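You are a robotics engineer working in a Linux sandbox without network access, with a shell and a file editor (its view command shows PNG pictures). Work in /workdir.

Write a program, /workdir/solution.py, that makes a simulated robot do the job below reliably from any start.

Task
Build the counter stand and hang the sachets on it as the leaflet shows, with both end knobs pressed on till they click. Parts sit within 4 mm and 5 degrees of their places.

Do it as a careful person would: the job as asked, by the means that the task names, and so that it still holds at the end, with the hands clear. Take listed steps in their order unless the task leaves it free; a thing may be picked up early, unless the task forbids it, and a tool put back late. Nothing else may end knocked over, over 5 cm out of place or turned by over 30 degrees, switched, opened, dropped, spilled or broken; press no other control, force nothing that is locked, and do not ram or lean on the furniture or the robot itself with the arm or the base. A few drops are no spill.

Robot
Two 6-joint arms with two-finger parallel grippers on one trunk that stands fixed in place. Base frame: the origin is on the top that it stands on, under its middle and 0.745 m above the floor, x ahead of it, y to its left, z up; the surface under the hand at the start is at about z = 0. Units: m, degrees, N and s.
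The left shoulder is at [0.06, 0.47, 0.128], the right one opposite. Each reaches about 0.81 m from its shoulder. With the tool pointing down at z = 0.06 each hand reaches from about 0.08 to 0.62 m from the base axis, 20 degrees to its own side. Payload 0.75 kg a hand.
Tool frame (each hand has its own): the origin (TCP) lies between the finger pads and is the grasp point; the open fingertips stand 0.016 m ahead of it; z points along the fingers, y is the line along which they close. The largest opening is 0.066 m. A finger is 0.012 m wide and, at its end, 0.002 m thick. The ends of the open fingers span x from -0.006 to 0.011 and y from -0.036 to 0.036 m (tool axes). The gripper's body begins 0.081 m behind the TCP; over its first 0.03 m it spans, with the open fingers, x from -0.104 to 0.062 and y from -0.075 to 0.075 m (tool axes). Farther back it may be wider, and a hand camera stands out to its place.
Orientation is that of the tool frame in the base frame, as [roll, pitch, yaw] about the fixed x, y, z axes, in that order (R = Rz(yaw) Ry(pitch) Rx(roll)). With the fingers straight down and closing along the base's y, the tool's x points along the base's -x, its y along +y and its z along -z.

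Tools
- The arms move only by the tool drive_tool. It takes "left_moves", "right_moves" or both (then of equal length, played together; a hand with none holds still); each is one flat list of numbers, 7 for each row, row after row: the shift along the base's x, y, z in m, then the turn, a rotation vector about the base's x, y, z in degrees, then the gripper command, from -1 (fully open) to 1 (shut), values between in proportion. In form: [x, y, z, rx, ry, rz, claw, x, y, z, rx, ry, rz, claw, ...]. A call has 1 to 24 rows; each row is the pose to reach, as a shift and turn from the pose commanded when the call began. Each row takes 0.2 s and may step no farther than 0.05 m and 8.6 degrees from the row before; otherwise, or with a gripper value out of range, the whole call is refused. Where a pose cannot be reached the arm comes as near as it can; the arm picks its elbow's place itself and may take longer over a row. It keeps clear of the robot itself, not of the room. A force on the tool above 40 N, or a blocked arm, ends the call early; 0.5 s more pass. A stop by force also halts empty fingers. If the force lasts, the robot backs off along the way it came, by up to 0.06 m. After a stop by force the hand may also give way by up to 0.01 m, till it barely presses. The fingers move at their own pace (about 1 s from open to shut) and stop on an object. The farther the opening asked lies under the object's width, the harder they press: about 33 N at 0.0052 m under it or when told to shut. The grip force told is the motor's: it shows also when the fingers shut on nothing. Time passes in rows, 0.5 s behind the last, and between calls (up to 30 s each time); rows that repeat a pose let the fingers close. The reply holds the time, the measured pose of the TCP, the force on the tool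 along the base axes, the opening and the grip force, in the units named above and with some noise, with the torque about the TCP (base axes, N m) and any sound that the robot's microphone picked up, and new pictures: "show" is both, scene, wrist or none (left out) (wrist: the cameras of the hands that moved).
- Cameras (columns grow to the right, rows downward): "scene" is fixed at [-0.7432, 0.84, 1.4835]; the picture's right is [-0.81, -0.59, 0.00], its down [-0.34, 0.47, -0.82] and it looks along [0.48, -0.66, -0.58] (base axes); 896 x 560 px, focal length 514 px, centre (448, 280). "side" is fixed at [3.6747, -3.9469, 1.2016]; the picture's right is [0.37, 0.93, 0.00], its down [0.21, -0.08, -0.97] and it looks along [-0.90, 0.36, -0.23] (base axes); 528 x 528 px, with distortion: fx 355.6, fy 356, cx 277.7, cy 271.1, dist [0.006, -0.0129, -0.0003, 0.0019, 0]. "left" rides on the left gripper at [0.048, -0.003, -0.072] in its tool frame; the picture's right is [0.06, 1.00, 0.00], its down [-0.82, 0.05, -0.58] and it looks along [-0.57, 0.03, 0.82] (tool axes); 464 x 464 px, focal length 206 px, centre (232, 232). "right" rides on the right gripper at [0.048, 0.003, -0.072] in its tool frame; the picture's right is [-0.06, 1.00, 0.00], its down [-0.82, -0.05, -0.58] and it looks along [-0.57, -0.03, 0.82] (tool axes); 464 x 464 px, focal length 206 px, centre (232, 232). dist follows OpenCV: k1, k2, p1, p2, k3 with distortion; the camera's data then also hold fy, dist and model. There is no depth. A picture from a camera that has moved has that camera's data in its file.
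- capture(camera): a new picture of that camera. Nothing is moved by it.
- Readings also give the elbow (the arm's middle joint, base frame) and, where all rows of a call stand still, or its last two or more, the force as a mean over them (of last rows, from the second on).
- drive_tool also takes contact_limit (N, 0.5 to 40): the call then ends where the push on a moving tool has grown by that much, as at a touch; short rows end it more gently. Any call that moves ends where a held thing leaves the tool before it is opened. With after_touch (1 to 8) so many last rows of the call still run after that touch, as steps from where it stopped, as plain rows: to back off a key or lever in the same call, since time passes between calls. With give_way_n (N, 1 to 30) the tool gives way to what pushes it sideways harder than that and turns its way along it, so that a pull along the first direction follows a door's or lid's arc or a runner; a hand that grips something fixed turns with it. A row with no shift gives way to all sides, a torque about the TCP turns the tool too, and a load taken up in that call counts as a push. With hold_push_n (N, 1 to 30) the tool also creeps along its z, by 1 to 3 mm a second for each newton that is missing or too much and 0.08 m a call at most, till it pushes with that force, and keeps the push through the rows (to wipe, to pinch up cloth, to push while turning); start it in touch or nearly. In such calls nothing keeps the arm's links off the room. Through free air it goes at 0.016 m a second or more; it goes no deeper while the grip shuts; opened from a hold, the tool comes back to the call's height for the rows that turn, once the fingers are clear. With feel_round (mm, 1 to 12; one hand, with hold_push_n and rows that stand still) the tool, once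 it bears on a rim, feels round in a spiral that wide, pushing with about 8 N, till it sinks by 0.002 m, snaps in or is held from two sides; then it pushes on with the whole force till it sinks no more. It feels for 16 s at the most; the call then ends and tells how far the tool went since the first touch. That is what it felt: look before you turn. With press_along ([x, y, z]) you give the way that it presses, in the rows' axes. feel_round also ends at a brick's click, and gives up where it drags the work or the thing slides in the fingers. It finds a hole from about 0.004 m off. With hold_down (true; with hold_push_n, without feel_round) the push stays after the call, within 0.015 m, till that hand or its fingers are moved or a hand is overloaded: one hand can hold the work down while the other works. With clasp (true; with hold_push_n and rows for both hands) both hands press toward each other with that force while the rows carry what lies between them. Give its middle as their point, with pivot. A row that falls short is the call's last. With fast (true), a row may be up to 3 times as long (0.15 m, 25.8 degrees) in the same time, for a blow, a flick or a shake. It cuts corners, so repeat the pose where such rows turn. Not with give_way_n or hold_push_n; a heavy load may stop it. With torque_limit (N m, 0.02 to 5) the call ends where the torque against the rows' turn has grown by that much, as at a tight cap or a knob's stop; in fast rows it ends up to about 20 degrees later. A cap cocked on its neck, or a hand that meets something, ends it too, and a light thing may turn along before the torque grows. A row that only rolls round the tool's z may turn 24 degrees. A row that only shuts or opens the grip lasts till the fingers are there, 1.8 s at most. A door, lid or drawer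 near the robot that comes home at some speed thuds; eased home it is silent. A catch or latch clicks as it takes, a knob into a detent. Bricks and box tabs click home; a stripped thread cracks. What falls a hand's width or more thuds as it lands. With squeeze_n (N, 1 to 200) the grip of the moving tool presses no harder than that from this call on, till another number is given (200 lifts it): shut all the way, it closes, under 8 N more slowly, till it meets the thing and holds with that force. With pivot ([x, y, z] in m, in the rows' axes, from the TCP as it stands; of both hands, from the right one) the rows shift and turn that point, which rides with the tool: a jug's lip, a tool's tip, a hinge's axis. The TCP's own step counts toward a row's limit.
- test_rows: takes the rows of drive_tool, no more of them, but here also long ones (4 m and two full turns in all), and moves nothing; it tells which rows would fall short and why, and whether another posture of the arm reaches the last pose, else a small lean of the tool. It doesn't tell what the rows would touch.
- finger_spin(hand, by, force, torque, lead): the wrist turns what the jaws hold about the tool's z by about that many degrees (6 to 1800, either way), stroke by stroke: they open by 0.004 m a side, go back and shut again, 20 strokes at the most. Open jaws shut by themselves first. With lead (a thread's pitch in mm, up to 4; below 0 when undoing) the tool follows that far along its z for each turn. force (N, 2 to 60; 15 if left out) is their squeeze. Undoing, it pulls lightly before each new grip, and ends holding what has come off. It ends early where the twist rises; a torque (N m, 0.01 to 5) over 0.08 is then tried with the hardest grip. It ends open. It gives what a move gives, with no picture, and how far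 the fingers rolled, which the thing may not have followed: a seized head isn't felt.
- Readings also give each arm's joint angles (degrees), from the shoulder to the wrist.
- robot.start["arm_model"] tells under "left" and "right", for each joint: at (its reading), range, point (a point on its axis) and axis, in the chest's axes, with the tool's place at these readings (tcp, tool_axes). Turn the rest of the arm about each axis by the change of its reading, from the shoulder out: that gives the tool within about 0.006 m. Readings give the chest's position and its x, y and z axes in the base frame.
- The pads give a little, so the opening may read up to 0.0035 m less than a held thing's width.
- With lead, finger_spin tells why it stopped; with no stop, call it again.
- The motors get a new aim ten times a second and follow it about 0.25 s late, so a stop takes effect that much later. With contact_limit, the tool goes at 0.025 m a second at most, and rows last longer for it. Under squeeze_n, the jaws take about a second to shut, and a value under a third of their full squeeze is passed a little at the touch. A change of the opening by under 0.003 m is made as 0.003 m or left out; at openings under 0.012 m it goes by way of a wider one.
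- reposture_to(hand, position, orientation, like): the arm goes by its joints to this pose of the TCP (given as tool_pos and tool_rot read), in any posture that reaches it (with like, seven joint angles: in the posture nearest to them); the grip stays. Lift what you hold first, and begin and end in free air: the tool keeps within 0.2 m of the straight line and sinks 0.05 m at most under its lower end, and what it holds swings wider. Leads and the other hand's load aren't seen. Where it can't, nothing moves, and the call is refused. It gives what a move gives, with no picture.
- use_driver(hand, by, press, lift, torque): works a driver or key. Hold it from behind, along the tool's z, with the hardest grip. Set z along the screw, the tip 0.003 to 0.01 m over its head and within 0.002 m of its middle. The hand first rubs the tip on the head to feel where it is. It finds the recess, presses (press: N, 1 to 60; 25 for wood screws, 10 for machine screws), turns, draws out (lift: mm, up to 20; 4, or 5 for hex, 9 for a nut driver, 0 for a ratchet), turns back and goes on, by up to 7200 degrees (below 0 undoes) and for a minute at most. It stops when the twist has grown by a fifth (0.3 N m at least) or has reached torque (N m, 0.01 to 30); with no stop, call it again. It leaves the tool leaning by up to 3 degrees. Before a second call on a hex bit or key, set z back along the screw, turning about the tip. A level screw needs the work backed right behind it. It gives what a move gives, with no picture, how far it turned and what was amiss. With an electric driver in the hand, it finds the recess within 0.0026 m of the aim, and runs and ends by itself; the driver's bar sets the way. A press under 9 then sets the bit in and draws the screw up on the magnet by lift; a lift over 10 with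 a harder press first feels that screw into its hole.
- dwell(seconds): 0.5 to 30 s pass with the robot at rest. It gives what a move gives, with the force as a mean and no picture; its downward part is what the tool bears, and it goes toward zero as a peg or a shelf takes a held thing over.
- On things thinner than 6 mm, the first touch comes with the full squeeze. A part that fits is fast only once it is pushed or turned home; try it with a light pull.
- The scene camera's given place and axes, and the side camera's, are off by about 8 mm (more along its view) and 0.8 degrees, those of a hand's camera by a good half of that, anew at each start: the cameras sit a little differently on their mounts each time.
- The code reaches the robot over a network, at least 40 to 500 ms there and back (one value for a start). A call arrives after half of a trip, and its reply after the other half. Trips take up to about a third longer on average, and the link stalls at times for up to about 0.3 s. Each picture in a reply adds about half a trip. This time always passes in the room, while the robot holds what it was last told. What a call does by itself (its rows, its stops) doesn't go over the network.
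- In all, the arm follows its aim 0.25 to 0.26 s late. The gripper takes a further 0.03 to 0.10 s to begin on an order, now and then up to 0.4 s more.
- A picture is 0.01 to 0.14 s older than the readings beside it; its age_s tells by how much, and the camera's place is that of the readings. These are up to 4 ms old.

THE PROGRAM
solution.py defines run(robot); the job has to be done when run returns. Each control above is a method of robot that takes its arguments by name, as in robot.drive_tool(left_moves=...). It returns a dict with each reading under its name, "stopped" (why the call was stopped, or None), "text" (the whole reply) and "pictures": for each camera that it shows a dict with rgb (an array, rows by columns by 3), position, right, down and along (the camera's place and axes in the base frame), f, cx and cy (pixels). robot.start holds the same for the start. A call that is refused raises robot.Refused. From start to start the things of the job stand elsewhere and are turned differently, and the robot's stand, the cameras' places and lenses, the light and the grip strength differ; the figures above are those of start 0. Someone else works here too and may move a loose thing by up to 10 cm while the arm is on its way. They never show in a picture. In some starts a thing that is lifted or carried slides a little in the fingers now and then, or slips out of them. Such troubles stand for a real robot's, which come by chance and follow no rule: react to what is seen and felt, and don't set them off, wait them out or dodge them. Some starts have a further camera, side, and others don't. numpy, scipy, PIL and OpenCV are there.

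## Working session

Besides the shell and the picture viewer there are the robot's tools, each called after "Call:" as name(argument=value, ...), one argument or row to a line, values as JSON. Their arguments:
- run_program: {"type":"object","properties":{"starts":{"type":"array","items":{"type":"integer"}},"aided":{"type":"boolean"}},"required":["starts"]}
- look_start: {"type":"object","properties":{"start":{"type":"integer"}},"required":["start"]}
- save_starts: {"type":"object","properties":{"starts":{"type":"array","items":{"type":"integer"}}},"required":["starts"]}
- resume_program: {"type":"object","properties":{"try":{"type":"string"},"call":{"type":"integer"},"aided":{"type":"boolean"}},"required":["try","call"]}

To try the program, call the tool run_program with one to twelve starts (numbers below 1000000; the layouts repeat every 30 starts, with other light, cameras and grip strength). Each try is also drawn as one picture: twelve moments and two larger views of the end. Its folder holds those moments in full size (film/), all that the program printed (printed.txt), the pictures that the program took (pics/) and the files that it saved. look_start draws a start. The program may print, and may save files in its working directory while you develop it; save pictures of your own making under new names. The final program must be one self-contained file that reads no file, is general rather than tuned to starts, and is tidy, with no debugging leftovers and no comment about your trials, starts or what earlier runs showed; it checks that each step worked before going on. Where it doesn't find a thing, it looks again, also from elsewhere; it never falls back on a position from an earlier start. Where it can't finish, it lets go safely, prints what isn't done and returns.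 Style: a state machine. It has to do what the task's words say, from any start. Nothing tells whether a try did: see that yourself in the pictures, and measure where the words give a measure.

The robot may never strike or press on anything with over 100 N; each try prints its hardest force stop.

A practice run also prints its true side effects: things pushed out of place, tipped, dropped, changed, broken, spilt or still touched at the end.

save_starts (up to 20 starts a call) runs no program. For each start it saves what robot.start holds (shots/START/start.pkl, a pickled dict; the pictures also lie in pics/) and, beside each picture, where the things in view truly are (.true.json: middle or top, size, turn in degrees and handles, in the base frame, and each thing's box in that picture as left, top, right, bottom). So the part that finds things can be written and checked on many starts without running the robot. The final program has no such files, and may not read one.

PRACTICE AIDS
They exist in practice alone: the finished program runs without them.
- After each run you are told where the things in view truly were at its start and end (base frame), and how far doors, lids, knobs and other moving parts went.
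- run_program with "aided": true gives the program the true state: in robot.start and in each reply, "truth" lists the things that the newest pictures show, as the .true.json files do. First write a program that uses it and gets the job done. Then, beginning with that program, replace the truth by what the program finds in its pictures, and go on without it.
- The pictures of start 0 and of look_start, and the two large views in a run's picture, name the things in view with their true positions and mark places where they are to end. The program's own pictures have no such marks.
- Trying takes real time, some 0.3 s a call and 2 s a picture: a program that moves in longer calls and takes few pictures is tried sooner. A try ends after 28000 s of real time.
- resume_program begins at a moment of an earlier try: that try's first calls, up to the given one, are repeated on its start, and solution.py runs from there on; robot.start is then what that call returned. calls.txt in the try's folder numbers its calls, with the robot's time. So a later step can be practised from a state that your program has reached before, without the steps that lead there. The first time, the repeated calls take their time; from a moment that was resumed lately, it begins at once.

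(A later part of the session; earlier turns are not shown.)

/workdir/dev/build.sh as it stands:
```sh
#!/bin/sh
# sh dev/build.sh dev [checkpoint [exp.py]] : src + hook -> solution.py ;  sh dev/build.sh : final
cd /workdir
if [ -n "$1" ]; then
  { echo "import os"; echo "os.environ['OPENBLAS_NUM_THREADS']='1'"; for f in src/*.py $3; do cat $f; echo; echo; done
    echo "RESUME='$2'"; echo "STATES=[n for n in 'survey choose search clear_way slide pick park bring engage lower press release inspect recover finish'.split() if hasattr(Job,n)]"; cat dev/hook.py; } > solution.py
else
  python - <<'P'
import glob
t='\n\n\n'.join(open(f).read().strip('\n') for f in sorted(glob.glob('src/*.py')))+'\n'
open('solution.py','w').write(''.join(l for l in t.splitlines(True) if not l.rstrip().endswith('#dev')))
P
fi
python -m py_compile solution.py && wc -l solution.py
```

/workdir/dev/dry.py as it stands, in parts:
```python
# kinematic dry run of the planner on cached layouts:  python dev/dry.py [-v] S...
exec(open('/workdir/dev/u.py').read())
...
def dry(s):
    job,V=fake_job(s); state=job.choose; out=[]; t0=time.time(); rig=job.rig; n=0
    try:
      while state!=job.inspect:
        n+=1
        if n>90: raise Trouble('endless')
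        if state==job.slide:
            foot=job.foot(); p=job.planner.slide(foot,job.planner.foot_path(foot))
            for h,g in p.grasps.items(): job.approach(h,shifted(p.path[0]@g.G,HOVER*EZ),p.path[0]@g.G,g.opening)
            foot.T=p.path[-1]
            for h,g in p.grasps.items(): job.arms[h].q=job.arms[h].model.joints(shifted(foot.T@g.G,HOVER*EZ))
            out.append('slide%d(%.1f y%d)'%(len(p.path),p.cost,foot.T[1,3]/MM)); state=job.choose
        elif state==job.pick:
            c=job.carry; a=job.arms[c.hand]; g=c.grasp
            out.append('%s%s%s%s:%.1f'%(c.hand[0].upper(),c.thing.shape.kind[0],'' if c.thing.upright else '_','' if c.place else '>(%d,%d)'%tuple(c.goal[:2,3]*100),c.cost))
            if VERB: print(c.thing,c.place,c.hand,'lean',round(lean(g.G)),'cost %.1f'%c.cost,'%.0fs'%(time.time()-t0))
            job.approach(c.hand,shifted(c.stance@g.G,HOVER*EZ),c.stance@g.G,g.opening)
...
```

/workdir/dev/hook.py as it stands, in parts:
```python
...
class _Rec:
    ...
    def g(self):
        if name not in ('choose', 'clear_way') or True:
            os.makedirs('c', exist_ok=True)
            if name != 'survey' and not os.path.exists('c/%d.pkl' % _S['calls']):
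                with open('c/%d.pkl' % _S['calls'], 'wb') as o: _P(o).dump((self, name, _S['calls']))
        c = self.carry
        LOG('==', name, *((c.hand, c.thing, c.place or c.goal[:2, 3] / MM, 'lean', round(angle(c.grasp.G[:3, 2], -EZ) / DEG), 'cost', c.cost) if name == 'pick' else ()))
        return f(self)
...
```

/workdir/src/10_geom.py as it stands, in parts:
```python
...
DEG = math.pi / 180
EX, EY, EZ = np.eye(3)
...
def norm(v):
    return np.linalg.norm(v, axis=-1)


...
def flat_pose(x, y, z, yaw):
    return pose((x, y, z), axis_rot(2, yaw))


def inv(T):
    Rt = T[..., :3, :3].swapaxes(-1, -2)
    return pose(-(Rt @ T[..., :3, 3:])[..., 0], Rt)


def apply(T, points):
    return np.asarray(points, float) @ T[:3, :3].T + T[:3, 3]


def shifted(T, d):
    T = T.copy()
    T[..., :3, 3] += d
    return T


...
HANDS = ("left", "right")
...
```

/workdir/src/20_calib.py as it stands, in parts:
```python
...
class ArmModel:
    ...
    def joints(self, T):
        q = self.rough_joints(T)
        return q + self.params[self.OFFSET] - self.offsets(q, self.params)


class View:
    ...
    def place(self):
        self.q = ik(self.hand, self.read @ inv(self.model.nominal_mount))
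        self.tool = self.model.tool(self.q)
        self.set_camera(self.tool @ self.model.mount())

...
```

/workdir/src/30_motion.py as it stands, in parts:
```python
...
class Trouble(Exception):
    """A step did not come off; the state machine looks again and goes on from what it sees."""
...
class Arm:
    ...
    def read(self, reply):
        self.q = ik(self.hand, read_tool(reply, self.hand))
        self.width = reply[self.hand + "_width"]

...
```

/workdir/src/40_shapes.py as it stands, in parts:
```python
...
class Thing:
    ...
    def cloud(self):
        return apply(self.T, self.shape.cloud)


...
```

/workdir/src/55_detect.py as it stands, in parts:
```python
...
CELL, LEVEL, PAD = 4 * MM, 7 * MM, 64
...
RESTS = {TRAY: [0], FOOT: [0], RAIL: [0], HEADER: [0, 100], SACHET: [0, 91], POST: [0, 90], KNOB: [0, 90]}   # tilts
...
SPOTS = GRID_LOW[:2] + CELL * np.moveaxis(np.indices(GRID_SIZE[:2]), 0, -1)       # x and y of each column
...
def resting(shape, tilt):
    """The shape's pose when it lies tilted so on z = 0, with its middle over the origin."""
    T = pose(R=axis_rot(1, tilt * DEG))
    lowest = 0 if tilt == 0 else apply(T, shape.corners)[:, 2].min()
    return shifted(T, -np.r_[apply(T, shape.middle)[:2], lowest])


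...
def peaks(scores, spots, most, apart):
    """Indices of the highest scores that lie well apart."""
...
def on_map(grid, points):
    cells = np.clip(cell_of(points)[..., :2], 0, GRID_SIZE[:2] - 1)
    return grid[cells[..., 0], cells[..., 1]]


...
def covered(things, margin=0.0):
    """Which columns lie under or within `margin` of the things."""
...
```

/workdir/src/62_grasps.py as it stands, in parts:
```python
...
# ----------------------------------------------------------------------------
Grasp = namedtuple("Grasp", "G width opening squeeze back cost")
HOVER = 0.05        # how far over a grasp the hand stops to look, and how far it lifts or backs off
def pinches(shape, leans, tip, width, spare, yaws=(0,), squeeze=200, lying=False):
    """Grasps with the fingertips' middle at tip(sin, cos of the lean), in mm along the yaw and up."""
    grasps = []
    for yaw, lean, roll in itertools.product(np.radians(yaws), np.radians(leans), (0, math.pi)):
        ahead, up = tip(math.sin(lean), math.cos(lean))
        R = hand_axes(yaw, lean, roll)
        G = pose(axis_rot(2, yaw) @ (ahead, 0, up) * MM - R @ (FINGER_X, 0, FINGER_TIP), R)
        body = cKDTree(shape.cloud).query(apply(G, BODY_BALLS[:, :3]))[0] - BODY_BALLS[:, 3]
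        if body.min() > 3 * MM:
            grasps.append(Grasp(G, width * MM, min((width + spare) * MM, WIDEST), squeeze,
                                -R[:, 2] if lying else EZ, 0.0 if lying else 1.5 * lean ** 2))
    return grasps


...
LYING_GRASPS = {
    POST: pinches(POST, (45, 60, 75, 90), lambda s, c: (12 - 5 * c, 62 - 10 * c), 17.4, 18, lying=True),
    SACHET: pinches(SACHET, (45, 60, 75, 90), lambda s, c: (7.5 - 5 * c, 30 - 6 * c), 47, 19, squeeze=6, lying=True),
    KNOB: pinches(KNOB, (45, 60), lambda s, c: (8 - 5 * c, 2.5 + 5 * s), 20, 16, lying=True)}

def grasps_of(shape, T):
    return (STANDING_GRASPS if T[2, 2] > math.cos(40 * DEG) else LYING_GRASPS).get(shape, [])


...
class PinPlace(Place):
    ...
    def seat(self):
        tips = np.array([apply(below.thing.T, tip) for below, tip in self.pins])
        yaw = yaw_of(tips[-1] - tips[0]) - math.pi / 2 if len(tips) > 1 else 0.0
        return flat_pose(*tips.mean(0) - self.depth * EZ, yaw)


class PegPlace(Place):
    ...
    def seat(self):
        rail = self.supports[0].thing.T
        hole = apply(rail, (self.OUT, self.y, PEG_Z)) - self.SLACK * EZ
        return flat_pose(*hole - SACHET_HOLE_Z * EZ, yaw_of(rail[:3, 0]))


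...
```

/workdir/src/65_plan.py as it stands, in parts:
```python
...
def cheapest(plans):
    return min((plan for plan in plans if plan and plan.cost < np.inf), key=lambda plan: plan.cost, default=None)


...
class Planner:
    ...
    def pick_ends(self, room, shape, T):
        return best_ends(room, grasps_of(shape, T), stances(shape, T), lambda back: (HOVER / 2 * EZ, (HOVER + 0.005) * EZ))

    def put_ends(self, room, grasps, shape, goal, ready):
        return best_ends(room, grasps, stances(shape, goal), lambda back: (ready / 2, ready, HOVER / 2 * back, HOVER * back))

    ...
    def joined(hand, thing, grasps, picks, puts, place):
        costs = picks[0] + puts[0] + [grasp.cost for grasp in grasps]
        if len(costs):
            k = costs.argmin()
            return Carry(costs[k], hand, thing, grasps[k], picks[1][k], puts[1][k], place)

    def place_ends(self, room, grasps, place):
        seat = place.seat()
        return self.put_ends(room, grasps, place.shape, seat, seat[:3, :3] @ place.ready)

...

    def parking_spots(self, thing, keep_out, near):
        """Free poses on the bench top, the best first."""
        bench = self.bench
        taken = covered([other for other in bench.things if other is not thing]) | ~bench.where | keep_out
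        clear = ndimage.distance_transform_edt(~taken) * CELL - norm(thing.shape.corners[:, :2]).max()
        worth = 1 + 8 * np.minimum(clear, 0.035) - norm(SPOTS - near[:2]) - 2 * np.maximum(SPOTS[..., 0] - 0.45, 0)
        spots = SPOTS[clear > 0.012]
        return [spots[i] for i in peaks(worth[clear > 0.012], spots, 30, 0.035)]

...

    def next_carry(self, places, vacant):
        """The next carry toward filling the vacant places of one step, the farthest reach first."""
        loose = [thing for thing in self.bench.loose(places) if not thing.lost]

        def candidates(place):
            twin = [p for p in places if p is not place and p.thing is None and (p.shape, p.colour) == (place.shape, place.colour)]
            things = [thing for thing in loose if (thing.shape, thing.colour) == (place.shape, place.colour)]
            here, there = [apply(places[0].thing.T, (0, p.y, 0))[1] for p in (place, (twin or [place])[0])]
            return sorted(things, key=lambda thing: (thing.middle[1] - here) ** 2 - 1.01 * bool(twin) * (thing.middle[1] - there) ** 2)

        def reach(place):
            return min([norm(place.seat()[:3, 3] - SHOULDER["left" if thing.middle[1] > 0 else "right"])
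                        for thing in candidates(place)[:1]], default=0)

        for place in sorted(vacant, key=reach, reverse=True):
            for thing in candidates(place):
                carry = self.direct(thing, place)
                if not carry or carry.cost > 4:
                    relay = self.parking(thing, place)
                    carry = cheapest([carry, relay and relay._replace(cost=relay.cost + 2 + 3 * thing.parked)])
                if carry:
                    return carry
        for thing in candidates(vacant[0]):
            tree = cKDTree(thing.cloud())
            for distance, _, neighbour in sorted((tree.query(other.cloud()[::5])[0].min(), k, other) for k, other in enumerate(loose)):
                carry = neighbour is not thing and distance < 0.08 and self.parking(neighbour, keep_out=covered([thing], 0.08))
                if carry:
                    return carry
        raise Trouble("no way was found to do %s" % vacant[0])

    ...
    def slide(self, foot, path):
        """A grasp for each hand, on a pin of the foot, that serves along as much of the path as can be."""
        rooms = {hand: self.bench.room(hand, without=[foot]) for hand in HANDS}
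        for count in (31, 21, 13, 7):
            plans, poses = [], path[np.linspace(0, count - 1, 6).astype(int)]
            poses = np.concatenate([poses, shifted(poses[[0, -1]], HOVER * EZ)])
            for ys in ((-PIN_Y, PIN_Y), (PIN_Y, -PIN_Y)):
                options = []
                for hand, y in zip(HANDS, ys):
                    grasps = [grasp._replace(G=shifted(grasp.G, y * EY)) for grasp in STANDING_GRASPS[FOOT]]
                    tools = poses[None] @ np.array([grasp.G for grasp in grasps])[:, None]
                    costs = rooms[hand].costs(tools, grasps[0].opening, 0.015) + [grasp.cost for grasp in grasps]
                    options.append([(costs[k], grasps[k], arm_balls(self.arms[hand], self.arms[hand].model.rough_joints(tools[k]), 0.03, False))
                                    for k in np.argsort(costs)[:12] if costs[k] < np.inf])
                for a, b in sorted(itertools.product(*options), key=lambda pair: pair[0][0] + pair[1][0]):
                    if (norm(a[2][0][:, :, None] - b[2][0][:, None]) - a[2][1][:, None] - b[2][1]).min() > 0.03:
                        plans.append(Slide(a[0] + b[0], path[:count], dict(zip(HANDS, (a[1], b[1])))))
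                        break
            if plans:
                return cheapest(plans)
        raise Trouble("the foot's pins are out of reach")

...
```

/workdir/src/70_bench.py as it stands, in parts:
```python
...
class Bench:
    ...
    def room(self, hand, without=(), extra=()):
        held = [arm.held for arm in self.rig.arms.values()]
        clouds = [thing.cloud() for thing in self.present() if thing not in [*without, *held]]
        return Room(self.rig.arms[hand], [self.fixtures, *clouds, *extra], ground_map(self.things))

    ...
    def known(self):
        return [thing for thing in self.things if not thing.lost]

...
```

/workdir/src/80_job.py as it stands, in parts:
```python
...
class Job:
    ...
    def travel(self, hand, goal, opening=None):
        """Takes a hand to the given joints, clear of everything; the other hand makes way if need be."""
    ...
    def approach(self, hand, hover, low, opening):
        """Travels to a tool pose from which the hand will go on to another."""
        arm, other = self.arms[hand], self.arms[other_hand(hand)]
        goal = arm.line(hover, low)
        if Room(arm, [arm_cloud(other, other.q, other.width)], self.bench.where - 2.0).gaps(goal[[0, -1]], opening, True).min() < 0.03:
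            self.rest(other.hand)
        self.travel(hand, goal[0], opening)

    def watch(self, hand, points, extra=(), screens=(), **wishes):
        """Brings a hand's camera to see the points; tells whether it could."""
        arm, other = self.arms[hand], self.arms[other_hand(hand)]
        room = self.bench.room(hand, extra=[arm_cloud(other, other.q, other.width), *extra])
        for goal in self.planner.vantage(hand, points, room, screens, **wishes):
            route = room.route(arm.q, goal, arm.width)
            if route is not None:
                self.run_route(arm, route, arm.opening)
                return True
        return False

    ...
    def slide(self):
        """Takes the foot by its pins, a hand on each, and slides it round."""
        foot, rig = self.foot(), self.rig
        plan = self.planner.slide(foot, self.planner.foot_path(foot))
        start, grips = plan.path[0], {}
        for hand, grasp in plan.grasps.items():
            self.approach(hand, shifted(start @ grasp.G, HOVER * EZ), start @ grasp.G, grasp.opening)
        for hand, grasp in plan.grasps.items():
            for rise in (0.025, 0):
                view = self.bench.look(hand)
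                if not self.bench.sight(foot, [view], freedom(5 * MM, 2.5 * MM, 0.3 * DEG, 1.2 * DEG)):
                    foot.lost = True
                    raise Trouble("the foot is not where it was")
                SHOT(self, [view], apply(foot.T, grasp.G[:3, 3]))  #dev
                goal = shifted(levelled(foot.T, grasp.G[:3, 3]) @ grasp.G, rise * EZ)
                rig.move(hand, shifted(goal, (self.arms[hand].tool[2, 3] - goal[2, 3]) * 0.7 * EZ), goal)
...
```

```bash
cd /workdir; python - <<'E'
s=open('src/65_plan.py').read()
a=s.index("    def parking_spots("); b=s.index("    def next_carry(")
s=s[:a]+'''    def parking_poses(self, thing, tilt, keep_out, near):
        """For free spots on the bench top, the best first, the poses in which a thing can rest there."""
        bench, shape = self.bench, thing.shape
        taken = covered([other for other in bench.known() if other is not thing]) | ~bench.where | keep_out
        clear = ndimage.distance_transform_edt(np.pad(~taken, 1))[1:-1, 1:-1] * CELL
        worth = 1 + 8 * np.minimum(clear, 0.06) - norm(SPOTS - near[:2]) - 3 * np.maximum(SPOTS[..., 0] - 0.42, 0)
        yaws = np.arange(0, 360 / shape.symmetry if shape.symmetry else 1, 45) if tilt == 0 else np.arange(0, 360, 45)
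        spots = SPOTS[clear > 0.026]
        for i in peaks(worth[clear > 0.026], spots, 40, 0.035):
            poses = [flat_pose(*spots[i], 0, yaw * DEG) @ resting(shape, tilt) for yaw in yaws]
            yield [T for T in poses if on_map(clear, apply(T, shape.cloud[::4])).min() > 0.014]

    def parking(self, thing, place=None, keep_out=False):
        """The best way to stand a thing where it can be taken again; failing that, to lay it where it can be stood up."""
        shape = thing.shape
        rooms = {hand: self.bench.room(hand, without=[thing]) for hand in HANDS}
        holder = next((arm for arm in self.arms.values() if arm.held is thing), None)
        if holder:
            grasps, picks = [holder.grasp._replace(G=inv(holder.grip))], {holder.hand: (np.zeros(1), thing.T[None])}
        else:
            grasps = grasps_of(shape, thing.T)
            picks = {hand: self.pick_ends(rooms[hand], shape, thing.T) for hand in HANDS}
        picks = {hand: ends for hand, ends in picks.items() if np.isfinite(ends[0]).any()}
        near = place.seat()[:3, 3] - 0.15 * EX if place else thing.middle
        for tilt in RESTS[shape] if grasps and grasps[0].lying else [0]:
            later = grasps_of(shape, resting(shape, tilt))
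            if tilt:
                onward = dict.fromkeys(HANDS, np.array([0 if grasp.G[2, 2] < -0.6 else np.inf for grasp in later]))
            else:
                onward = {hand: np.array([grasp.cost for grasp in later])
                          + (self.place_ends(rooms[hand], later, place)[0] if place else 0) for hand in HANDS}
            takers, plans = [hand for hand in HANDS if np.isfinite(onward[hand]).any()], []
            for rank, goals in enumerate(self.parking_poses(thing, tilt, keep_out, near) if picks and takers else []):
                for goal in goals:
                    first = cheapest(self.joined(hand, thing, grasps, picks[hand],
                                                 self.put_ends(rooms[hand], grasps, shape, goal, HOVER * EZ), None) for hand in picks)
                    if first:
                        then = min((self.pick_ends(rooms[hand], shape, goal)[0] + onward[hand]).min() for hand in takers)
                        plans.append(first._replace(cost=first.cost + then + 0.1 * rank))
                if cheapest(plans) and 0.1 * rank + 1.5 > cheapest(plans).cost:
                    break
            if cheapest(plans):
                return cheapest(plans)
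        return None

'''+s[b:]
open('src/65_plan.py','w').write(s)
s=open('src/62_grasps.py').read()
s=s.replace('"G width opening squeeze back cost"','"G width opening squeeze lying back cost"').replace("WIDEST), squeeze,\n","WIDEST), squeeze, lying,\n")
s=s.replace("(45, 60, 75, 90), lambda s, c: (12 - 5 * c,","(45, 60, 75, 90, 115), lambda s, c: (12 - 5 * abs(c),").replace("(45, 60, 75, 90), lambda s, c: (7.5 - 5 * c,","(45, 55, 70, 90, 115), lambda s, c: (7.5 - 5 * abs(c),").replace("(45, 60), lambda s, c: (8 - 5 * c,","(45, 60, 90, 115), lambda s, c: (8 - 5 * abs(c),")
open('src/62_grasps.py','w').write(s)
s=open('src/80_job.py').read()
s=s.replace('''        for hand, grasp in plan.grasps.items():
            self.approach(hand, shifted(start @ grasp.G, HOVER * EZ), start @ grasp.G, grasp.opening)
''','''        self.hover_both({hand: shifted(start @ grasp.G, HOVER * EZ) for hand, grasp in plan.grasps.items()}, plan.grasps["left"].opening)
''')
s=s.replace('''    def watch(self''','''    def hover_both(self, tools, opening):
        goals = {hand: self.arms[hand].model.joints(T) for hand, T in tools.items()}
        for hand in 2 * HANDS:
            if np.abs(self.arms[hand].q - goals[hand]).max() > 3 * DEG:
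                self.travel(hand, goals[hand], opening)
        if any(np.abs(self.arms[hand].q - goals[hand]).max() > 3 * DEG for hand in HANDS):
            raise Trouble("the hands are in each other's way")

    def watch(self''')
open('src/80_job.py','w').write(s)
s=open('src/65_plan.py').read()
s=s.replace(".min() > 0.03:\n                        plans.append(Slide",".min() > 0.04:\n                        plans.append(Slide")
open('src/65_plan.py','w').write(s)
s=open('dev/dry.py').read()
s=s.replace("for h,g in p.grasps.items(): job.approach(h,shifted(p.path[0]@g.G,HOVER*EZ),p.path[0]@g.G,g.opening)","job.hover_both({h:shifted(p.path[0]@g.G,HOVER*EZ) for h,g in p.grasps.items()},.031)")
open('dev/dry.py','w').write(s)
E
sh dev/build.sh dev; python dev/dry.py -v 9 | cut -c1-100 | head -14
```

```text
2323 solution.py
black post step 2, black post left lean 0 cost 0.0 5s
black post step 2, black post right lean 0 cost 0.0 7s
red rail step 3, red rail left lean 15 cost 0.2 8s
green sachet step 4, green sachet right lean 0 cost 1.0 10s
orange sachet step 4, orange sachet left lean 0 cost 1.0 11s
blue sachet step 4, blue sachet right lean 0 cost 1.0 12s
purple sachet step 4, purple sachet right lean 12 cost 1.2 12s
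chrome post step 5, chrome post left lean 15 cost 0.1 13s
chrome post step 5, chrome post right lean 0 cost 0.1 14s
yellow header None right lean 0 cost 0.2 15s
red rail step 6, red rail right lean 15 cost 0.2 15s
orange sachet None left lean 12 cost 3.3 17s
blue sachet step 7, blue sachet left lean 12 cost 1.3 17s
purple sachet step 7, purple sachet left lean 0 cost 1.3 18s
```

Call:
run_program(
  starts=[1,9],
)

```text
start 1: the program ran to its end; ended at 105 s after 31 calls; force stops 0; side effects: cs foot is still touched; picture: runs/014_start1/film.png
truly, at the start (base frame, m): stand foot middle [0.32, -0.019, 0.016], turned 23.0 degrees; post middle [0.251, 0.177, 0.076], turned 127.0 degrees; post middle [0.287, -0.179, 0.076], turned 162.0 degrees; peg rail middle [0.421, 0.3, 0.015], turned -90.0 degrees; hazelnut sachet middle [0.331, 0.264, 0.053], turned -90.0 degrees; pistachio sachet middle [0.166, -0.205, 0.009], turned -31.0 degrees; chickpea sachet middle [0.299, 0.429, 0.053], turned 81.0 degrees; raisin sachet middle [0.331, -0.418, 0.053], turned -90.0 degrees; post middle [0.243, 0.241, 0.076], turned 175.0 degrees; post middle [0.285, -0.385, 0.076], turned 98.0 degrees; peg rail middle [0.405, -0.282, 0.015], turned -92.0 degrees; raisin sachet middle [0.331, 0.336, 0.053], turned -90.0 degrees; chickpea sachet middle [0.331, -0.346, 0.053], turned -90.0 degrees; pistachio sachet middle [0.235, -0.388, 0.053], turned -121.0 degrees; hazelnut sachet middle [0.299, 0.199, 0.053], turned -98.0 degrees; header sign middle [0.488, -0.31, 0.039], turned -90.0 degrees
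truly, at the end (base frame, m): stand foot middle [0.315, -0.022, 0.016], turned 16.0 degrees; post middle [0.251, 0.177, 0.076], turned 127.0 degrees; post middle [0.287, -0.179, 0.076], turned 162.0 degrees; peg rail middle [0.421, 0.3, 0.015], turned -90.0 degrees; hazelnut sachet middle [0.331, 0.264, 0.053], turned -90.0 degrees; pistachio sachet middle [0.166, -0.205, 0.009], turned -31.0 degrees; chickpea sachet middle [0.299, 0.429, 0.053], turned 81.0 degrees; raisin sachet middle [0.331, -0.418, 0.053], turned -90.0 degrees; post middle [0.243, 0.241, 0.076], turned 175.0 degrees; post middle [0.285, -0.385, 0.076], turned 98.0 degrees; peg rail middle [0.405, -0.282, 0.015], turned -92.0 degrees; raisin sachet middle [0.331, 0.336, 0.053], turned -90.0 degrees; chickpea sachet middle [0.331, -0.346, 0.053], turned -90.0 degrees; pistachio sachet middle [0.235, -0.388, 0.053], turned -121.0 degrees; hazelnut sachet middle [0.299, 0.199, 0.053], turned -98.0 degrees; header sign middle [0.488, -0.31, 0.039], turned -90.0 degrees
31 Trouble: the move was stopped: stopped in row 6 (left hand): the held thing left the tool; the commanded pose is now the measured one

start 9: the program ran to its end; ended at 98 s after 29 calls; force stops 0; side effects: cs foot is still touched; picture: runs/014_start9/film.png
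truly, at the start (base frame, m): stand foot middle [0.361, -0.057, 0.016], turned 176.0 degrees; post middle [0.232, 0.12, 0.076], turned -65.0 degrees; post middle [0.204, -0.219, 0.076], turned 90.0 degrees; peg rail middle [0.371, 0.25, 0.015], turned -90.0 degrees; hazelnut sachet middle [0.281, 0.214, 0.053], turned -90.0 degrees; pistachio sachet middle [0.23, -0.29, 0.053], turned 17.0 degrees; chickpea sachet middle [0.281, 0.358, 0.053], turned -90.0 degrees; raisin sachet middle [0.321, -0.474, 0.053], turned -101.0 degrees; post middle [0.23, 0.199, 0.076], turned -50.0 degrees; post middle [0.218, -0.336, 0.076], turned -87.0 degrees; peg rail middle [0.378, -0.347, 0.015], turned -87.0 degrees; raisin sachet middle [0.281, 0.286, 0.053], turned -90.0 degrees; chickpea sachet middle [0.258, -0.402, 0.053], turned -87.0 degrees; pistachio sachet middle [0.283, -0.244, 0.053], turned -87.0 degrees; hazelnut sachet middle [0.229, 0.39, 0.053], turned -176.0 degrees; header sign middle [0.446, -0.343, 0.039], turned -87.0 degrees
truly, at the end (base frame, m): stand foot middle [0.352, -0.056, 0.016], turned -175.0 degrees; post middle [0.232, 0.12, 0.076], turned -65.0 degrees; post middle [0.204, -0.219, 0.076], turned 90.0 degrees; peg rail middle [0.371, 0.25, 0.015], turned -90.0 degrees; hazelnut sachet middle [0.281, 0.214, 0.053], turned -90.0 degrees; pistachio sachet middle [0.23, -0.29, 0.053], turned 17.0 degrees; chickpea sachet middle [0.281, 0.358, 0.053], turned -90.0 degrees; raisin sachet middle [0.321, -0.474, 0.053], turned -101.0 degrees; post middle [0.23, 0.199, 0.076], turned -50.0 degrees; post middle [0.218, -0.336, 0.076], turned -87.0 degrees; peg rail middle [0.378, -0.347, 0.015], turned -87.0 degrees; raisin sachet middle [0.281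, 0.286, 0.053], turned -90.0 degrees; chickpea sachet middle [0.258, -0.402, 0.053], turned -87.0 degrees; pistachio sachet middle [0.283, -0.244, 0.053], turned -87.0 degrees; hazelnut sachet middle [0.229, 0.39, 0.053], turned -176.0 degrees; header sign middle [0.446, -0.343, 0.039], turned -87.0 degrees
29 Trouble: the move was stopped: stopped in row 7 (left hand): the held thing left the tool; the commanded pose is now the measured one
```

```bash
cd /workdir; for s in 1 9; do grep -v find runs/014_start$s/log.txt | cut -c1-160 | head -70; done
```

```text
0 0 == survey
15 44 == choose
15 44 == clear_way
15 44 == slide
20 89 sight grey foot 0.80 62 0.98 [-0.5 -0.5 0.3] 0.08
22 91 sight grey foot 0.74 62 0.99 [0.1 -0.1 0.0] 0.11
24 94 sight grey foot 0.86 84 0.96 [-0.1 1.3 -0.5] 0.29
26 96 sight grey foot 0.75 87 0.98 [-0.3 -0.8 1.1] 0.45
30 103 widths [9.5 9.5]
31 105 REPLY drive_tool stopped in row 6 (left hand): the held thing left the tool; the commanded pose is now the measured one stopped in row 6 (left hand): the
31 105 PRINT Trouble: the move was stopped: stopped in row 6 (left hand): the held thing left the tool; the commanded pose is now the measured one
31 105 END real 139.44 cpu 48.13
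0 0 == survey
15 42 == choose
15 42 == clear_way
15 42 == slide
20 85 sight grey foot 0.85 80 0.96 [-0.2 0.1 0.3] 0.14
22 87 sight grey foot 0.85 80 0.97 [-0.2 1.1 0.6] 0.23
24 90 sight grey foot 0.92 29 0.87 [-0.2 -1.3 -0.6] 0.28
26 92 sight grey foot 0.93 28 0.85 [0.0 -0.1 0.1] 0.34
28 95 widths [9.6 9.6]
29 98 REPLY drive_tool stopped in row 7 (left hand): the held thing left the tool; the commanded pose is now the measured one stopped in row 7 (left hand): the 
29 98 PRINT Trouble: the move was stopped: stopped in row 7 (left hand): the held thing left the tool; the commanded pose is now the measured one
29 98 END real 136.20 cpu 48.15
```

```bash
cd /workdir; ls; wc -l src/*
```

```text
__pycache__
cache
dev
pics
runs
shots
solution.py
src
start0
v
   202 src/10_geom.py
   239 src/20_calib.py
   187 src/30_motion.py
   201 src/40_shapes.py
   202 src/50_fit.py
   287 src/55_detect.py
   122 src/60_room.py
   112 src/62_grasps.py
   190 src/65_plan.py
   166 src/70_bench.py
   328 src/80_job.py
  2236 total
```

```bash
cd /workdir; cat src/80_job.py
```

```text
# ----------------------------------------------------------------------------
# The job, as a state machine: each state does one thing and returns the next.
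# ----------------------------------------------------------------------------
def levelled(T, about):
    """A pose that is nearly upright, set quite upright about a point of the thing."""
    return turned(T, swing(T[:3, 2], EZ), apply(T, about)) if T[2, 2] > math.cos(4 * DEG) else T


class Job:
    MOST_TROUBLES = 1

    def __init__(self, robot):
        self.rig = Rig(robot)
        self.arms, self.bench = self.rig.arms, Bench(self.rig)
        self.planner, self.places = Planner(self.bench), leaflet()
        self.carry = self.seat = None
        self.watched, self.troubles = False, 0

    def run(self, state):
        while state:
            try:
                state = state()
            except Trouble as trouble:
                print("Trouble:", trouble)
                self.troubles += 1
                state = self.recover if self.troubles < self.MOST_TROUBLES else None

    # Moves.
    def travel(self, hand, goal, opening=None):
        """Takes a hand to the given joints, clear of everything; the other hand makes way if need be."""
        arm, other = self.arms[hand], self.arms[other_hand(hand)]
        opening = arm.opening if opening is None else opening
        width = arm.width if arm.held else max(opening, arm.width)
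        for making_way in (False, True):
            if making_way:
                self.rest(other.hand)
            route = self.bench.room(hand, extra=[arm_cloud(other, other.q, other.width)]).route(arm.q, goal, width)
            if route is not None:
                break
        else:
            raise Trouble("no clear way was found for the %s hand" % hand)
        self.run_route(arm, route, opening)

    def run_route(self, arm, route, opening):
        arm.opening = opening
        rows = [paced({arm.hand: part}, 0.03 if arm.held else FAST)[arm.hand] for part in route]
        self.rig.follow({arm.hand: np.vstack(rows)})
        if arm.adrift:
            self.rig.synchronise(arm.hand)
        if arm.held:
            arm.held.T = arm.tool @ arm.grip

    def rest(self, hand):
        arm, other = self.arms[hand], self.arms[other_hand(hand)]
        if np.abs(arm.q - rest_joints(arm)).max() > 2 * DEG:
            route = self.bench.room(hand, extra=[arm_cloud(other, other.q, other.width)]).route(arm.q, rest_joints(arm), arm.width)
            if route is None:
                raise Trouble("the %s hand finds no clear way back" % hand)
            self.run_route(arm, route, arm.opening)

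    def approach(self, hand, hover, low, opening):
        """Travels to a tool pose from which the hand will go on to another."""
        arm, other = self.arms[hand], self.arms[other_hand(hand)]
        goal = arm.line(hover, low)
        if Room(arm, [arm_cloud(other, other.q, other.width)], self.bench.where - 2.0).gaps(goal[[0, -1]], opening, True).min() < 0.03:
            self.rest(other.hand)
        self.travel(hand, goal[0], opening)

    def hover_both(self, tools, opening):
        goals = {hand: self.arms[hand].model.joints(T) for hand, T in tools.items()}
        for hand in 2 * HANDS:
            if np.abs(self.arms[hand].q - goals[hand]).max() > 3 * DEG:
                self.travel(hand, goals[hand], opening)
        if any(np.abs(self.arms[hand].q - goals[hand]).max() > 3 * DEG for hand in HANDS):
            raise Trouble("the hands are in each other's way")

    def watch(self, hand, points, extra=(), screens=(), **wishes):
        """Brings a hand's camera to see the points; tells whether it could."""
        arm, other = self.arms[hand], self.arms[other_hand(hand)]
        room = self.bench.room(hand, extra=[arm_cloud(other, other.q, other.width), *extra])
        for goal in self.planner.vantage(hand, points, room, screens, **wishes):
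            route = room.route(arm.q, goal, arm.width)
            if route is not None:
                self.run_route(arm, route, arm.opening)
                return True
        return False

    # Looks.
    def stand(self):
        return [place.thing for place in self.places if place.thing and place.shape not in (SACHET, KNOB)]

    def sense(self, search=False):
        """Looks with both hands at the carried thing and at what is to bear it."""
        hand, place = self.carry.hand, self.carry.place
        arm, target = self.arms[hand], apply(place.seat(), place.holes.mean(0))
        views = [self.bench.look(h) for h in (hand, other_hand(hand))[:1 + self.watched]]
        anchored = [self.bench.anchor(view, self.stand(), target, search) for view in views]
        if not any(anchored):
            raise Trouble("the stand is not seen where it was")
        views = views[:1] + [view for view, good in zip(views[1:], anchored[1:]) if good]
        if arm.held:
            arm.held.T = views[0].tool @ arm.grip
        for support in place.supports:
            if support.shape is not FOOT:
                self.bench.sight(support.thing, views, freedom(0.7 * MM, 0.3 * MM, 0.4 * DEG, 0.2 * DEG), search=False)
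        if arm.held and not self.bench.measure_grip(arm, views, 1.0 if search else 0.4):
            raise Trouble("the %s is not seen in the hand" % arm.held)
        SHOT(self, views, target)  #dev
        return views

    def goal(self, seat, shift):
        """The carried thing's pose at a shift from its seat."""
        return spun_like(self.carry.thing.shape, seat @ pose(shift), self.carry.thing.T)

    def miss(self, seat, shift):
        """How far each hole of the carried thing is from where that pose has it, in the seat's axes."""
        holes = self.carry.place.holes
        return (apply(self.carry.thing.T, holes) - apply(self.goal(seat, shift), holes)) @ seat[:3, :3]

    def aim(self, seat, shift):
        arm = self.arms[self.carry.hand]
        return arm.bias @ self.goal(seat, shift) @ inv(arm.grip)

    # States.
    def survey(self):
        self.bench.survey()
        return self.choose

    def choose(self):
        vacant = [place for place in self.places if place.thing is None]
        if any(thing.lost for thing in self.bench.things):
            return self.search
        if not vacant:
            return self.inspect
        if vacant[0].shape is FOOT:
            return self.clear_way
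        self.carry = self.planner.next_carry(self.places, [place for place in vacant if place.step == vacant[0].step])
        return self.pick

    def search(self):
        raise Trouble("lost " + str([str(t) for t in self.bench.things if t.lost]))

    def foot(self):
        return next(thing for thing in self.bench.things if thing.shape is FOOT)

    def clear_way(self):
        """Stands aside whatever lies where the foot is to go."""
        foot = self.foot()
        path = self.planner.foot_path(foot)
        swept = [Thing(FOOT, foot.colour, T) for T in path]
        for thing in sorted(self.bench.loose(self.places), key=lambda thing: -thing.middle[2]):
            if thing is not foot and (covered([thing]) & covered(swept, 0.008)).any():
                self.carry = self.planner.parking(thing, keep_out=covered(swept, 0.02))
                if not self.carry:
                    raise Trouble("the %s cannot be moved out of the foot's way" % thing)
                return self.pick
        distance, turn = gap(path[0], path[-1])
        if distance > 0.01 or turn > 4 * DEG:
            return self.slide
        foot.T, self.places[0].thing = path[0], foot
        return self.choose

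    def slide(self):
        """Takes the foot by its pins, a hand on each, and slides it round."""
        foot, rig = self.foot(), self.rig
        plan = self.planner.slide(foot, self.planner.foot_path(foot))
        start, grips = plan.path[0], {}
        self.hover_both({hand: shifted(start @ grasp.G, HOVER * EZ) for hand, grasp in plan.grasps.items()}, plan.grasps["left"].opening)
        for hand, grasp in plan.grasps.items():
            for rise in (0.025, 0):
                view = self.bench.look(hand)
                if not self.bench.sight(foot, [view], freedom(5 * MM, 2.5 * MM, 0.3 * DEG, 1.2 * DEG)):
                    foot.lost = True
                    raise Trouble("the foot is not where it was")
                SHOT(self, [view], apply(foot.T, grasp.G[:3, 3]))  #dev
                goal = shifted(levelled(foot.T, grasp.G[:3, 3]) @ grasp.G, rise * EZ)
                rig.move(hand, shifted(goal, (self.arms[hand].tool[2, 3] - goal[2, 3]) * 0.7 * EZ), goal)
            rig.settle(hand, goal, np.zeros(3), 1.2 * MM)
            grips[hand] = inv(start) @ goal
        rig.set_fingers(dict.fromkeys(HANDS, 0.0))
        LOG("widths", [arm.width / MM for arm in self.arms.values()])  #dev
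        if all(abs(arm.width - 7.5 * MM) < 3 * MM for arm in self.arms.values()):
            rig.follow({hand: self.arms[hand].model.joints(plan.path[1:] @ grips[hand]) for hand in HANDS}, free=False)
            foot.T = plan.path[-1]
        rig.set_fingers({hand: grasp.opening for hand, grasp in plan.grasps.items()})
        rig.follow(paced({hand: arm.line(arm.tool, shifted(arm.tool, HOVER * EZ)) for hand, arm in self.arms.items()}, STEADY))
        views = [self.bench.look(hand) for hand in HANDS]
        if not self.bench.sight(foot, views, freedom(4 * MM, 2 * MM, 0.3 * DEG, 1.5 * DEG)):
            foot.lost = True
        SHOT(self, views, foot.middle)  #dev
        return self.choose

    def pick(self):
        _, hand, thing, grasp, stance, _, place = self.carry
        arm, rig = self.arms[hand], self.rig
        tips = apply(grasp.G, (FINGER_X, 0, FINGER_TIP - 8 * MM))
        self.approach(hand, shifted(stance @ grasp.G, HOVER * EZ), stance @ grasp.G, grasp.opening)
        for rise, reach in ((0.025, 1.3), (0, 0.5)):
            view = self.bench.look(hand)
            seen = self.bench.sight(thing, [view], loose_freedom(thing.shape, reach))
            SHOT(self, [view], apply(thing.T, tips))  #dev
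            if not seen:
                thing.lost = True
                raise Trouble("the %s is not where it was" % thing)
            thing.T = spun_like(thing.shape, thing.T, stance)
            goal = shifted(levelled(thing.T, tips) @ grasp.G, rise * EZ)
            rig.move(hand, shifted(goal, (arm.tool[2, 3] - goal[2, 3]) * 0.7 * EZ), goal)
        rig.settle(hand, goal, np.zeros(3), 1.2 * MM)
        rig.set_fingers({hand: 0.0}, grasp.squeeze)
        LOG("grip", arm.width / MM, grasp.width / MM, (arm.tool[:3, 3] - goal[:3, 3]) / MM)  #dev
        if not -4.5 * MM < arm.width - grasp.width < 3 * MM:
            raise Trouble("the fingers did not close on the %s" % thing)
        arm.held, arm.grasp = thing, grasp
        arm.grip = shifted(inv(grasp.G), (inv(arm.tool) @ goal)[:3, 3] * (1, 0, 1))
        rig.move(hand, shifted(arm.tool, HOVER * EZ), speed=STEADY)
        view = self.bench.look(hand)
        seen = self.bench.measure_grip(arm, [view], 1.0)
        SHOT(self, [view], thing.middle)  #dev
        if not seen:
            raise Trouble("the %s is not seen in the hand" % thing)
        return self.bring if place else self.park

    def let_go(self):
        arm = self.arms[self.carry.hand]
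        thing, grasp = arm.held, arm.grasp
        back = (arm.tool @ arm.grip)[:3, :3] @ grasp.back
        arm.held = None
        self.rig.set_fingers({arm.hand: grasp.opening})
        self.rig.move(arm.hand, shifted(arm.tool, HOVER * back), speed=SLOW * 1.5)
        return thing

    def park(self):
        hand, goal = self.carry.hand, self.carry.goal
        arm, thing = self.arms[hand], self.carry.thing
        self.approach(hand, shifted(goal, HOVER * EZ) @ inv(arm.grip), goal @ inv(arm.grip), 0.0)
        view = self.bench.look(hand)
        if not self.bench.measure_grip(arm, [view], 1.0):
            raise Trouble("the %s is not seen in the hand" % thing)
        self.rig.move(hand, shifted(goal, 8 * MM * EZ) @ inv(arm.grip))
        self.rig.move(hand, shifted(goal, -3 * MM * EZ) @ inv(arm.grip), speed=CREEP, free=False)
        thing.T, thing.parked = arm.tool @ arm.grip, thing.parked + 1
        LOG("parked at", thing.T[:3, 3] / MM)  #dev
        self.let_go()
        view = self.bench.look(hand)
        thing.lost = not self.bench.sight(thing, [view], loose_freedom(thing.shape, 0.6))
        SHOT(self, [view], thing.middle)  #dev
        return self.choose

    def bring(self):
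        """Carries the thing to just before its place, and the other hand to where it sees both."""
        hand, thing, place = self.carry.hand, self.carry.thing, self.carry.place
        arm, seat = self.arms[hand], place.seat()
        final = arm.bias @ self.carry.goal @ inv(arm.grip)
        self.approach(hand, shifted(final, seat[:3, :3] @ place.ready), final, 0.0)
        way = arm.line(arm.tool, final, shifted(final, HOVER * self.carry.goal[:3, :3] @ arm.grasp.back))
        eye = (arm.tool @ arm.model.mount())[:3, 3]
        holes = apply(seat @ pose(place.poised), place.holes)
        hole = holes[np.argmin((holes - eye) @ (arm.tool @ arm.model.mount())[:3, 2])]
        self.watched = self.watch(
            other_hand(hand), hole + 12 * MM * SPHERE, [arm_cloud(arm, way[::3], arm.grasp.opening)],
            hand_planes(arm.tool, arm.width) + [planes for other in self.bench.present() if other is not thing for planes in other.planes()],
            unlike=[unit(hole - eye), unit((hole - eye) * (1, 1, 0))])
        self.sense(search=True)
        return self.engage

    def engage(self):
        """Lines the holes up with the pins or the peg and tries them on."""
        hand, place = self.carry.hand, self.carry.place
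        arm, along = self.arms[hand], np.argmax(np.abs(place.ready))
        across = [axis for axis in range(3) if axis != along]
        for attempt in range(6):
            for _ in range(4):
                self.seat = place.seat()
                goal = self.aim(self.seat, place.poised)
                self.rig.move(hand, goal)
                self.rig.settle(hand, goal, apply(arm.grip, place.holes), 0.8 * MM)
                self.sense()
                miss = self.miss(place.seat(), place.poised)
                LOG("poised", miss / MM, angle(arm.held.T[:3, 2], EZ) / DEG)  #dev
                if norm(miss[:, across]).max() < 1.0 * MM and np.abs(miss[:, along]).max() < 2.5 * MM:
                    break
            self.seat = place.seat()
            self.rig.move(hand, *[self.aim(self.seat, shift) for shift in place.entry], speed=CREEP, free=False)
            self.sense()
            miss = self.miss(place.seat(), place.entry[-1])
            LOG("entry", miss / MM, angle(arm.held.T[:3, 2], EZ) / DEG)  #dev
            if miss[:, along].max() < 3.5 * MM and norm(miss[:, across]).max() < 4 * MM:
                return self.lower
            self.rig.move(hand, shifted(arm.tool, self.seat[:3, :3] @ (place.poised - place.entry[-1]) * 0.7), free=False)
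        raise Trouble("the %s does not go on" % arm.held)

    def lower(self):
        """Runs the thing home, lets go and checks that it sits in its place."""
        hand, thing, place = self.carry.hand, self.carry.thing, self.carry.place
        arm = self.arms[hand]
        self.rig.move(hand, *[self.aim(self.seat, shift) for shift in place.onward], speed=CREEP, free=False)
        self.sense()
        LOG("home", self.miss(place.seat(), np.zeros(3)) / MM, angle(thing.T[:3, 2], EZ) / DEG)  #dev
        if thing.shape is KNOB:
            rest = arm.q
            for force in (8, 14, 20, 26, 32):
                reply = self.rig.push(hand, rest, -force * EZ)
                self.sense()
                LOG("push", force, [line for line in reply["text"].split("\n") if "sound" in line or "click" in line], self.miss(place.seat(), np.zeros(3)) / MM)  #dev
                if "click" in reply["text"]:
                    break
        self.let_go()
        views = self.sense()
        seen = self.bench.sight(thing, views, freedom(1.5 * MM, 1.5 * MM, 2 * DEG, 2 * DEG if thing.shape.radius < 0.1 else 0.5 * DEG))
        SHOT(self, views, thing.middle)  #dev
        miss = self.miss(place.seat(), np.zeros(3))
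        LOG("left", miss / MM, angle(thing.T[:3, 2], EZ) / DEG, yaw_of(self.goal(place.seat(), np.zeros(3))[:3, :3].T @ thing.T[:3, 0]) / DEG)  #dev
        if not seen or norm(miss).max() > 6 * MM:
            raise Trouble("the %s does not sit in its place" % thing)
        place.thing = thing
        return self.choose

    def inspect(self):
        for hand in HANDS:
            self.rest(hand)

    def recover(self):
        return None


def run(robot):
    job = Job(robot)
    job.run(job.survey)
```

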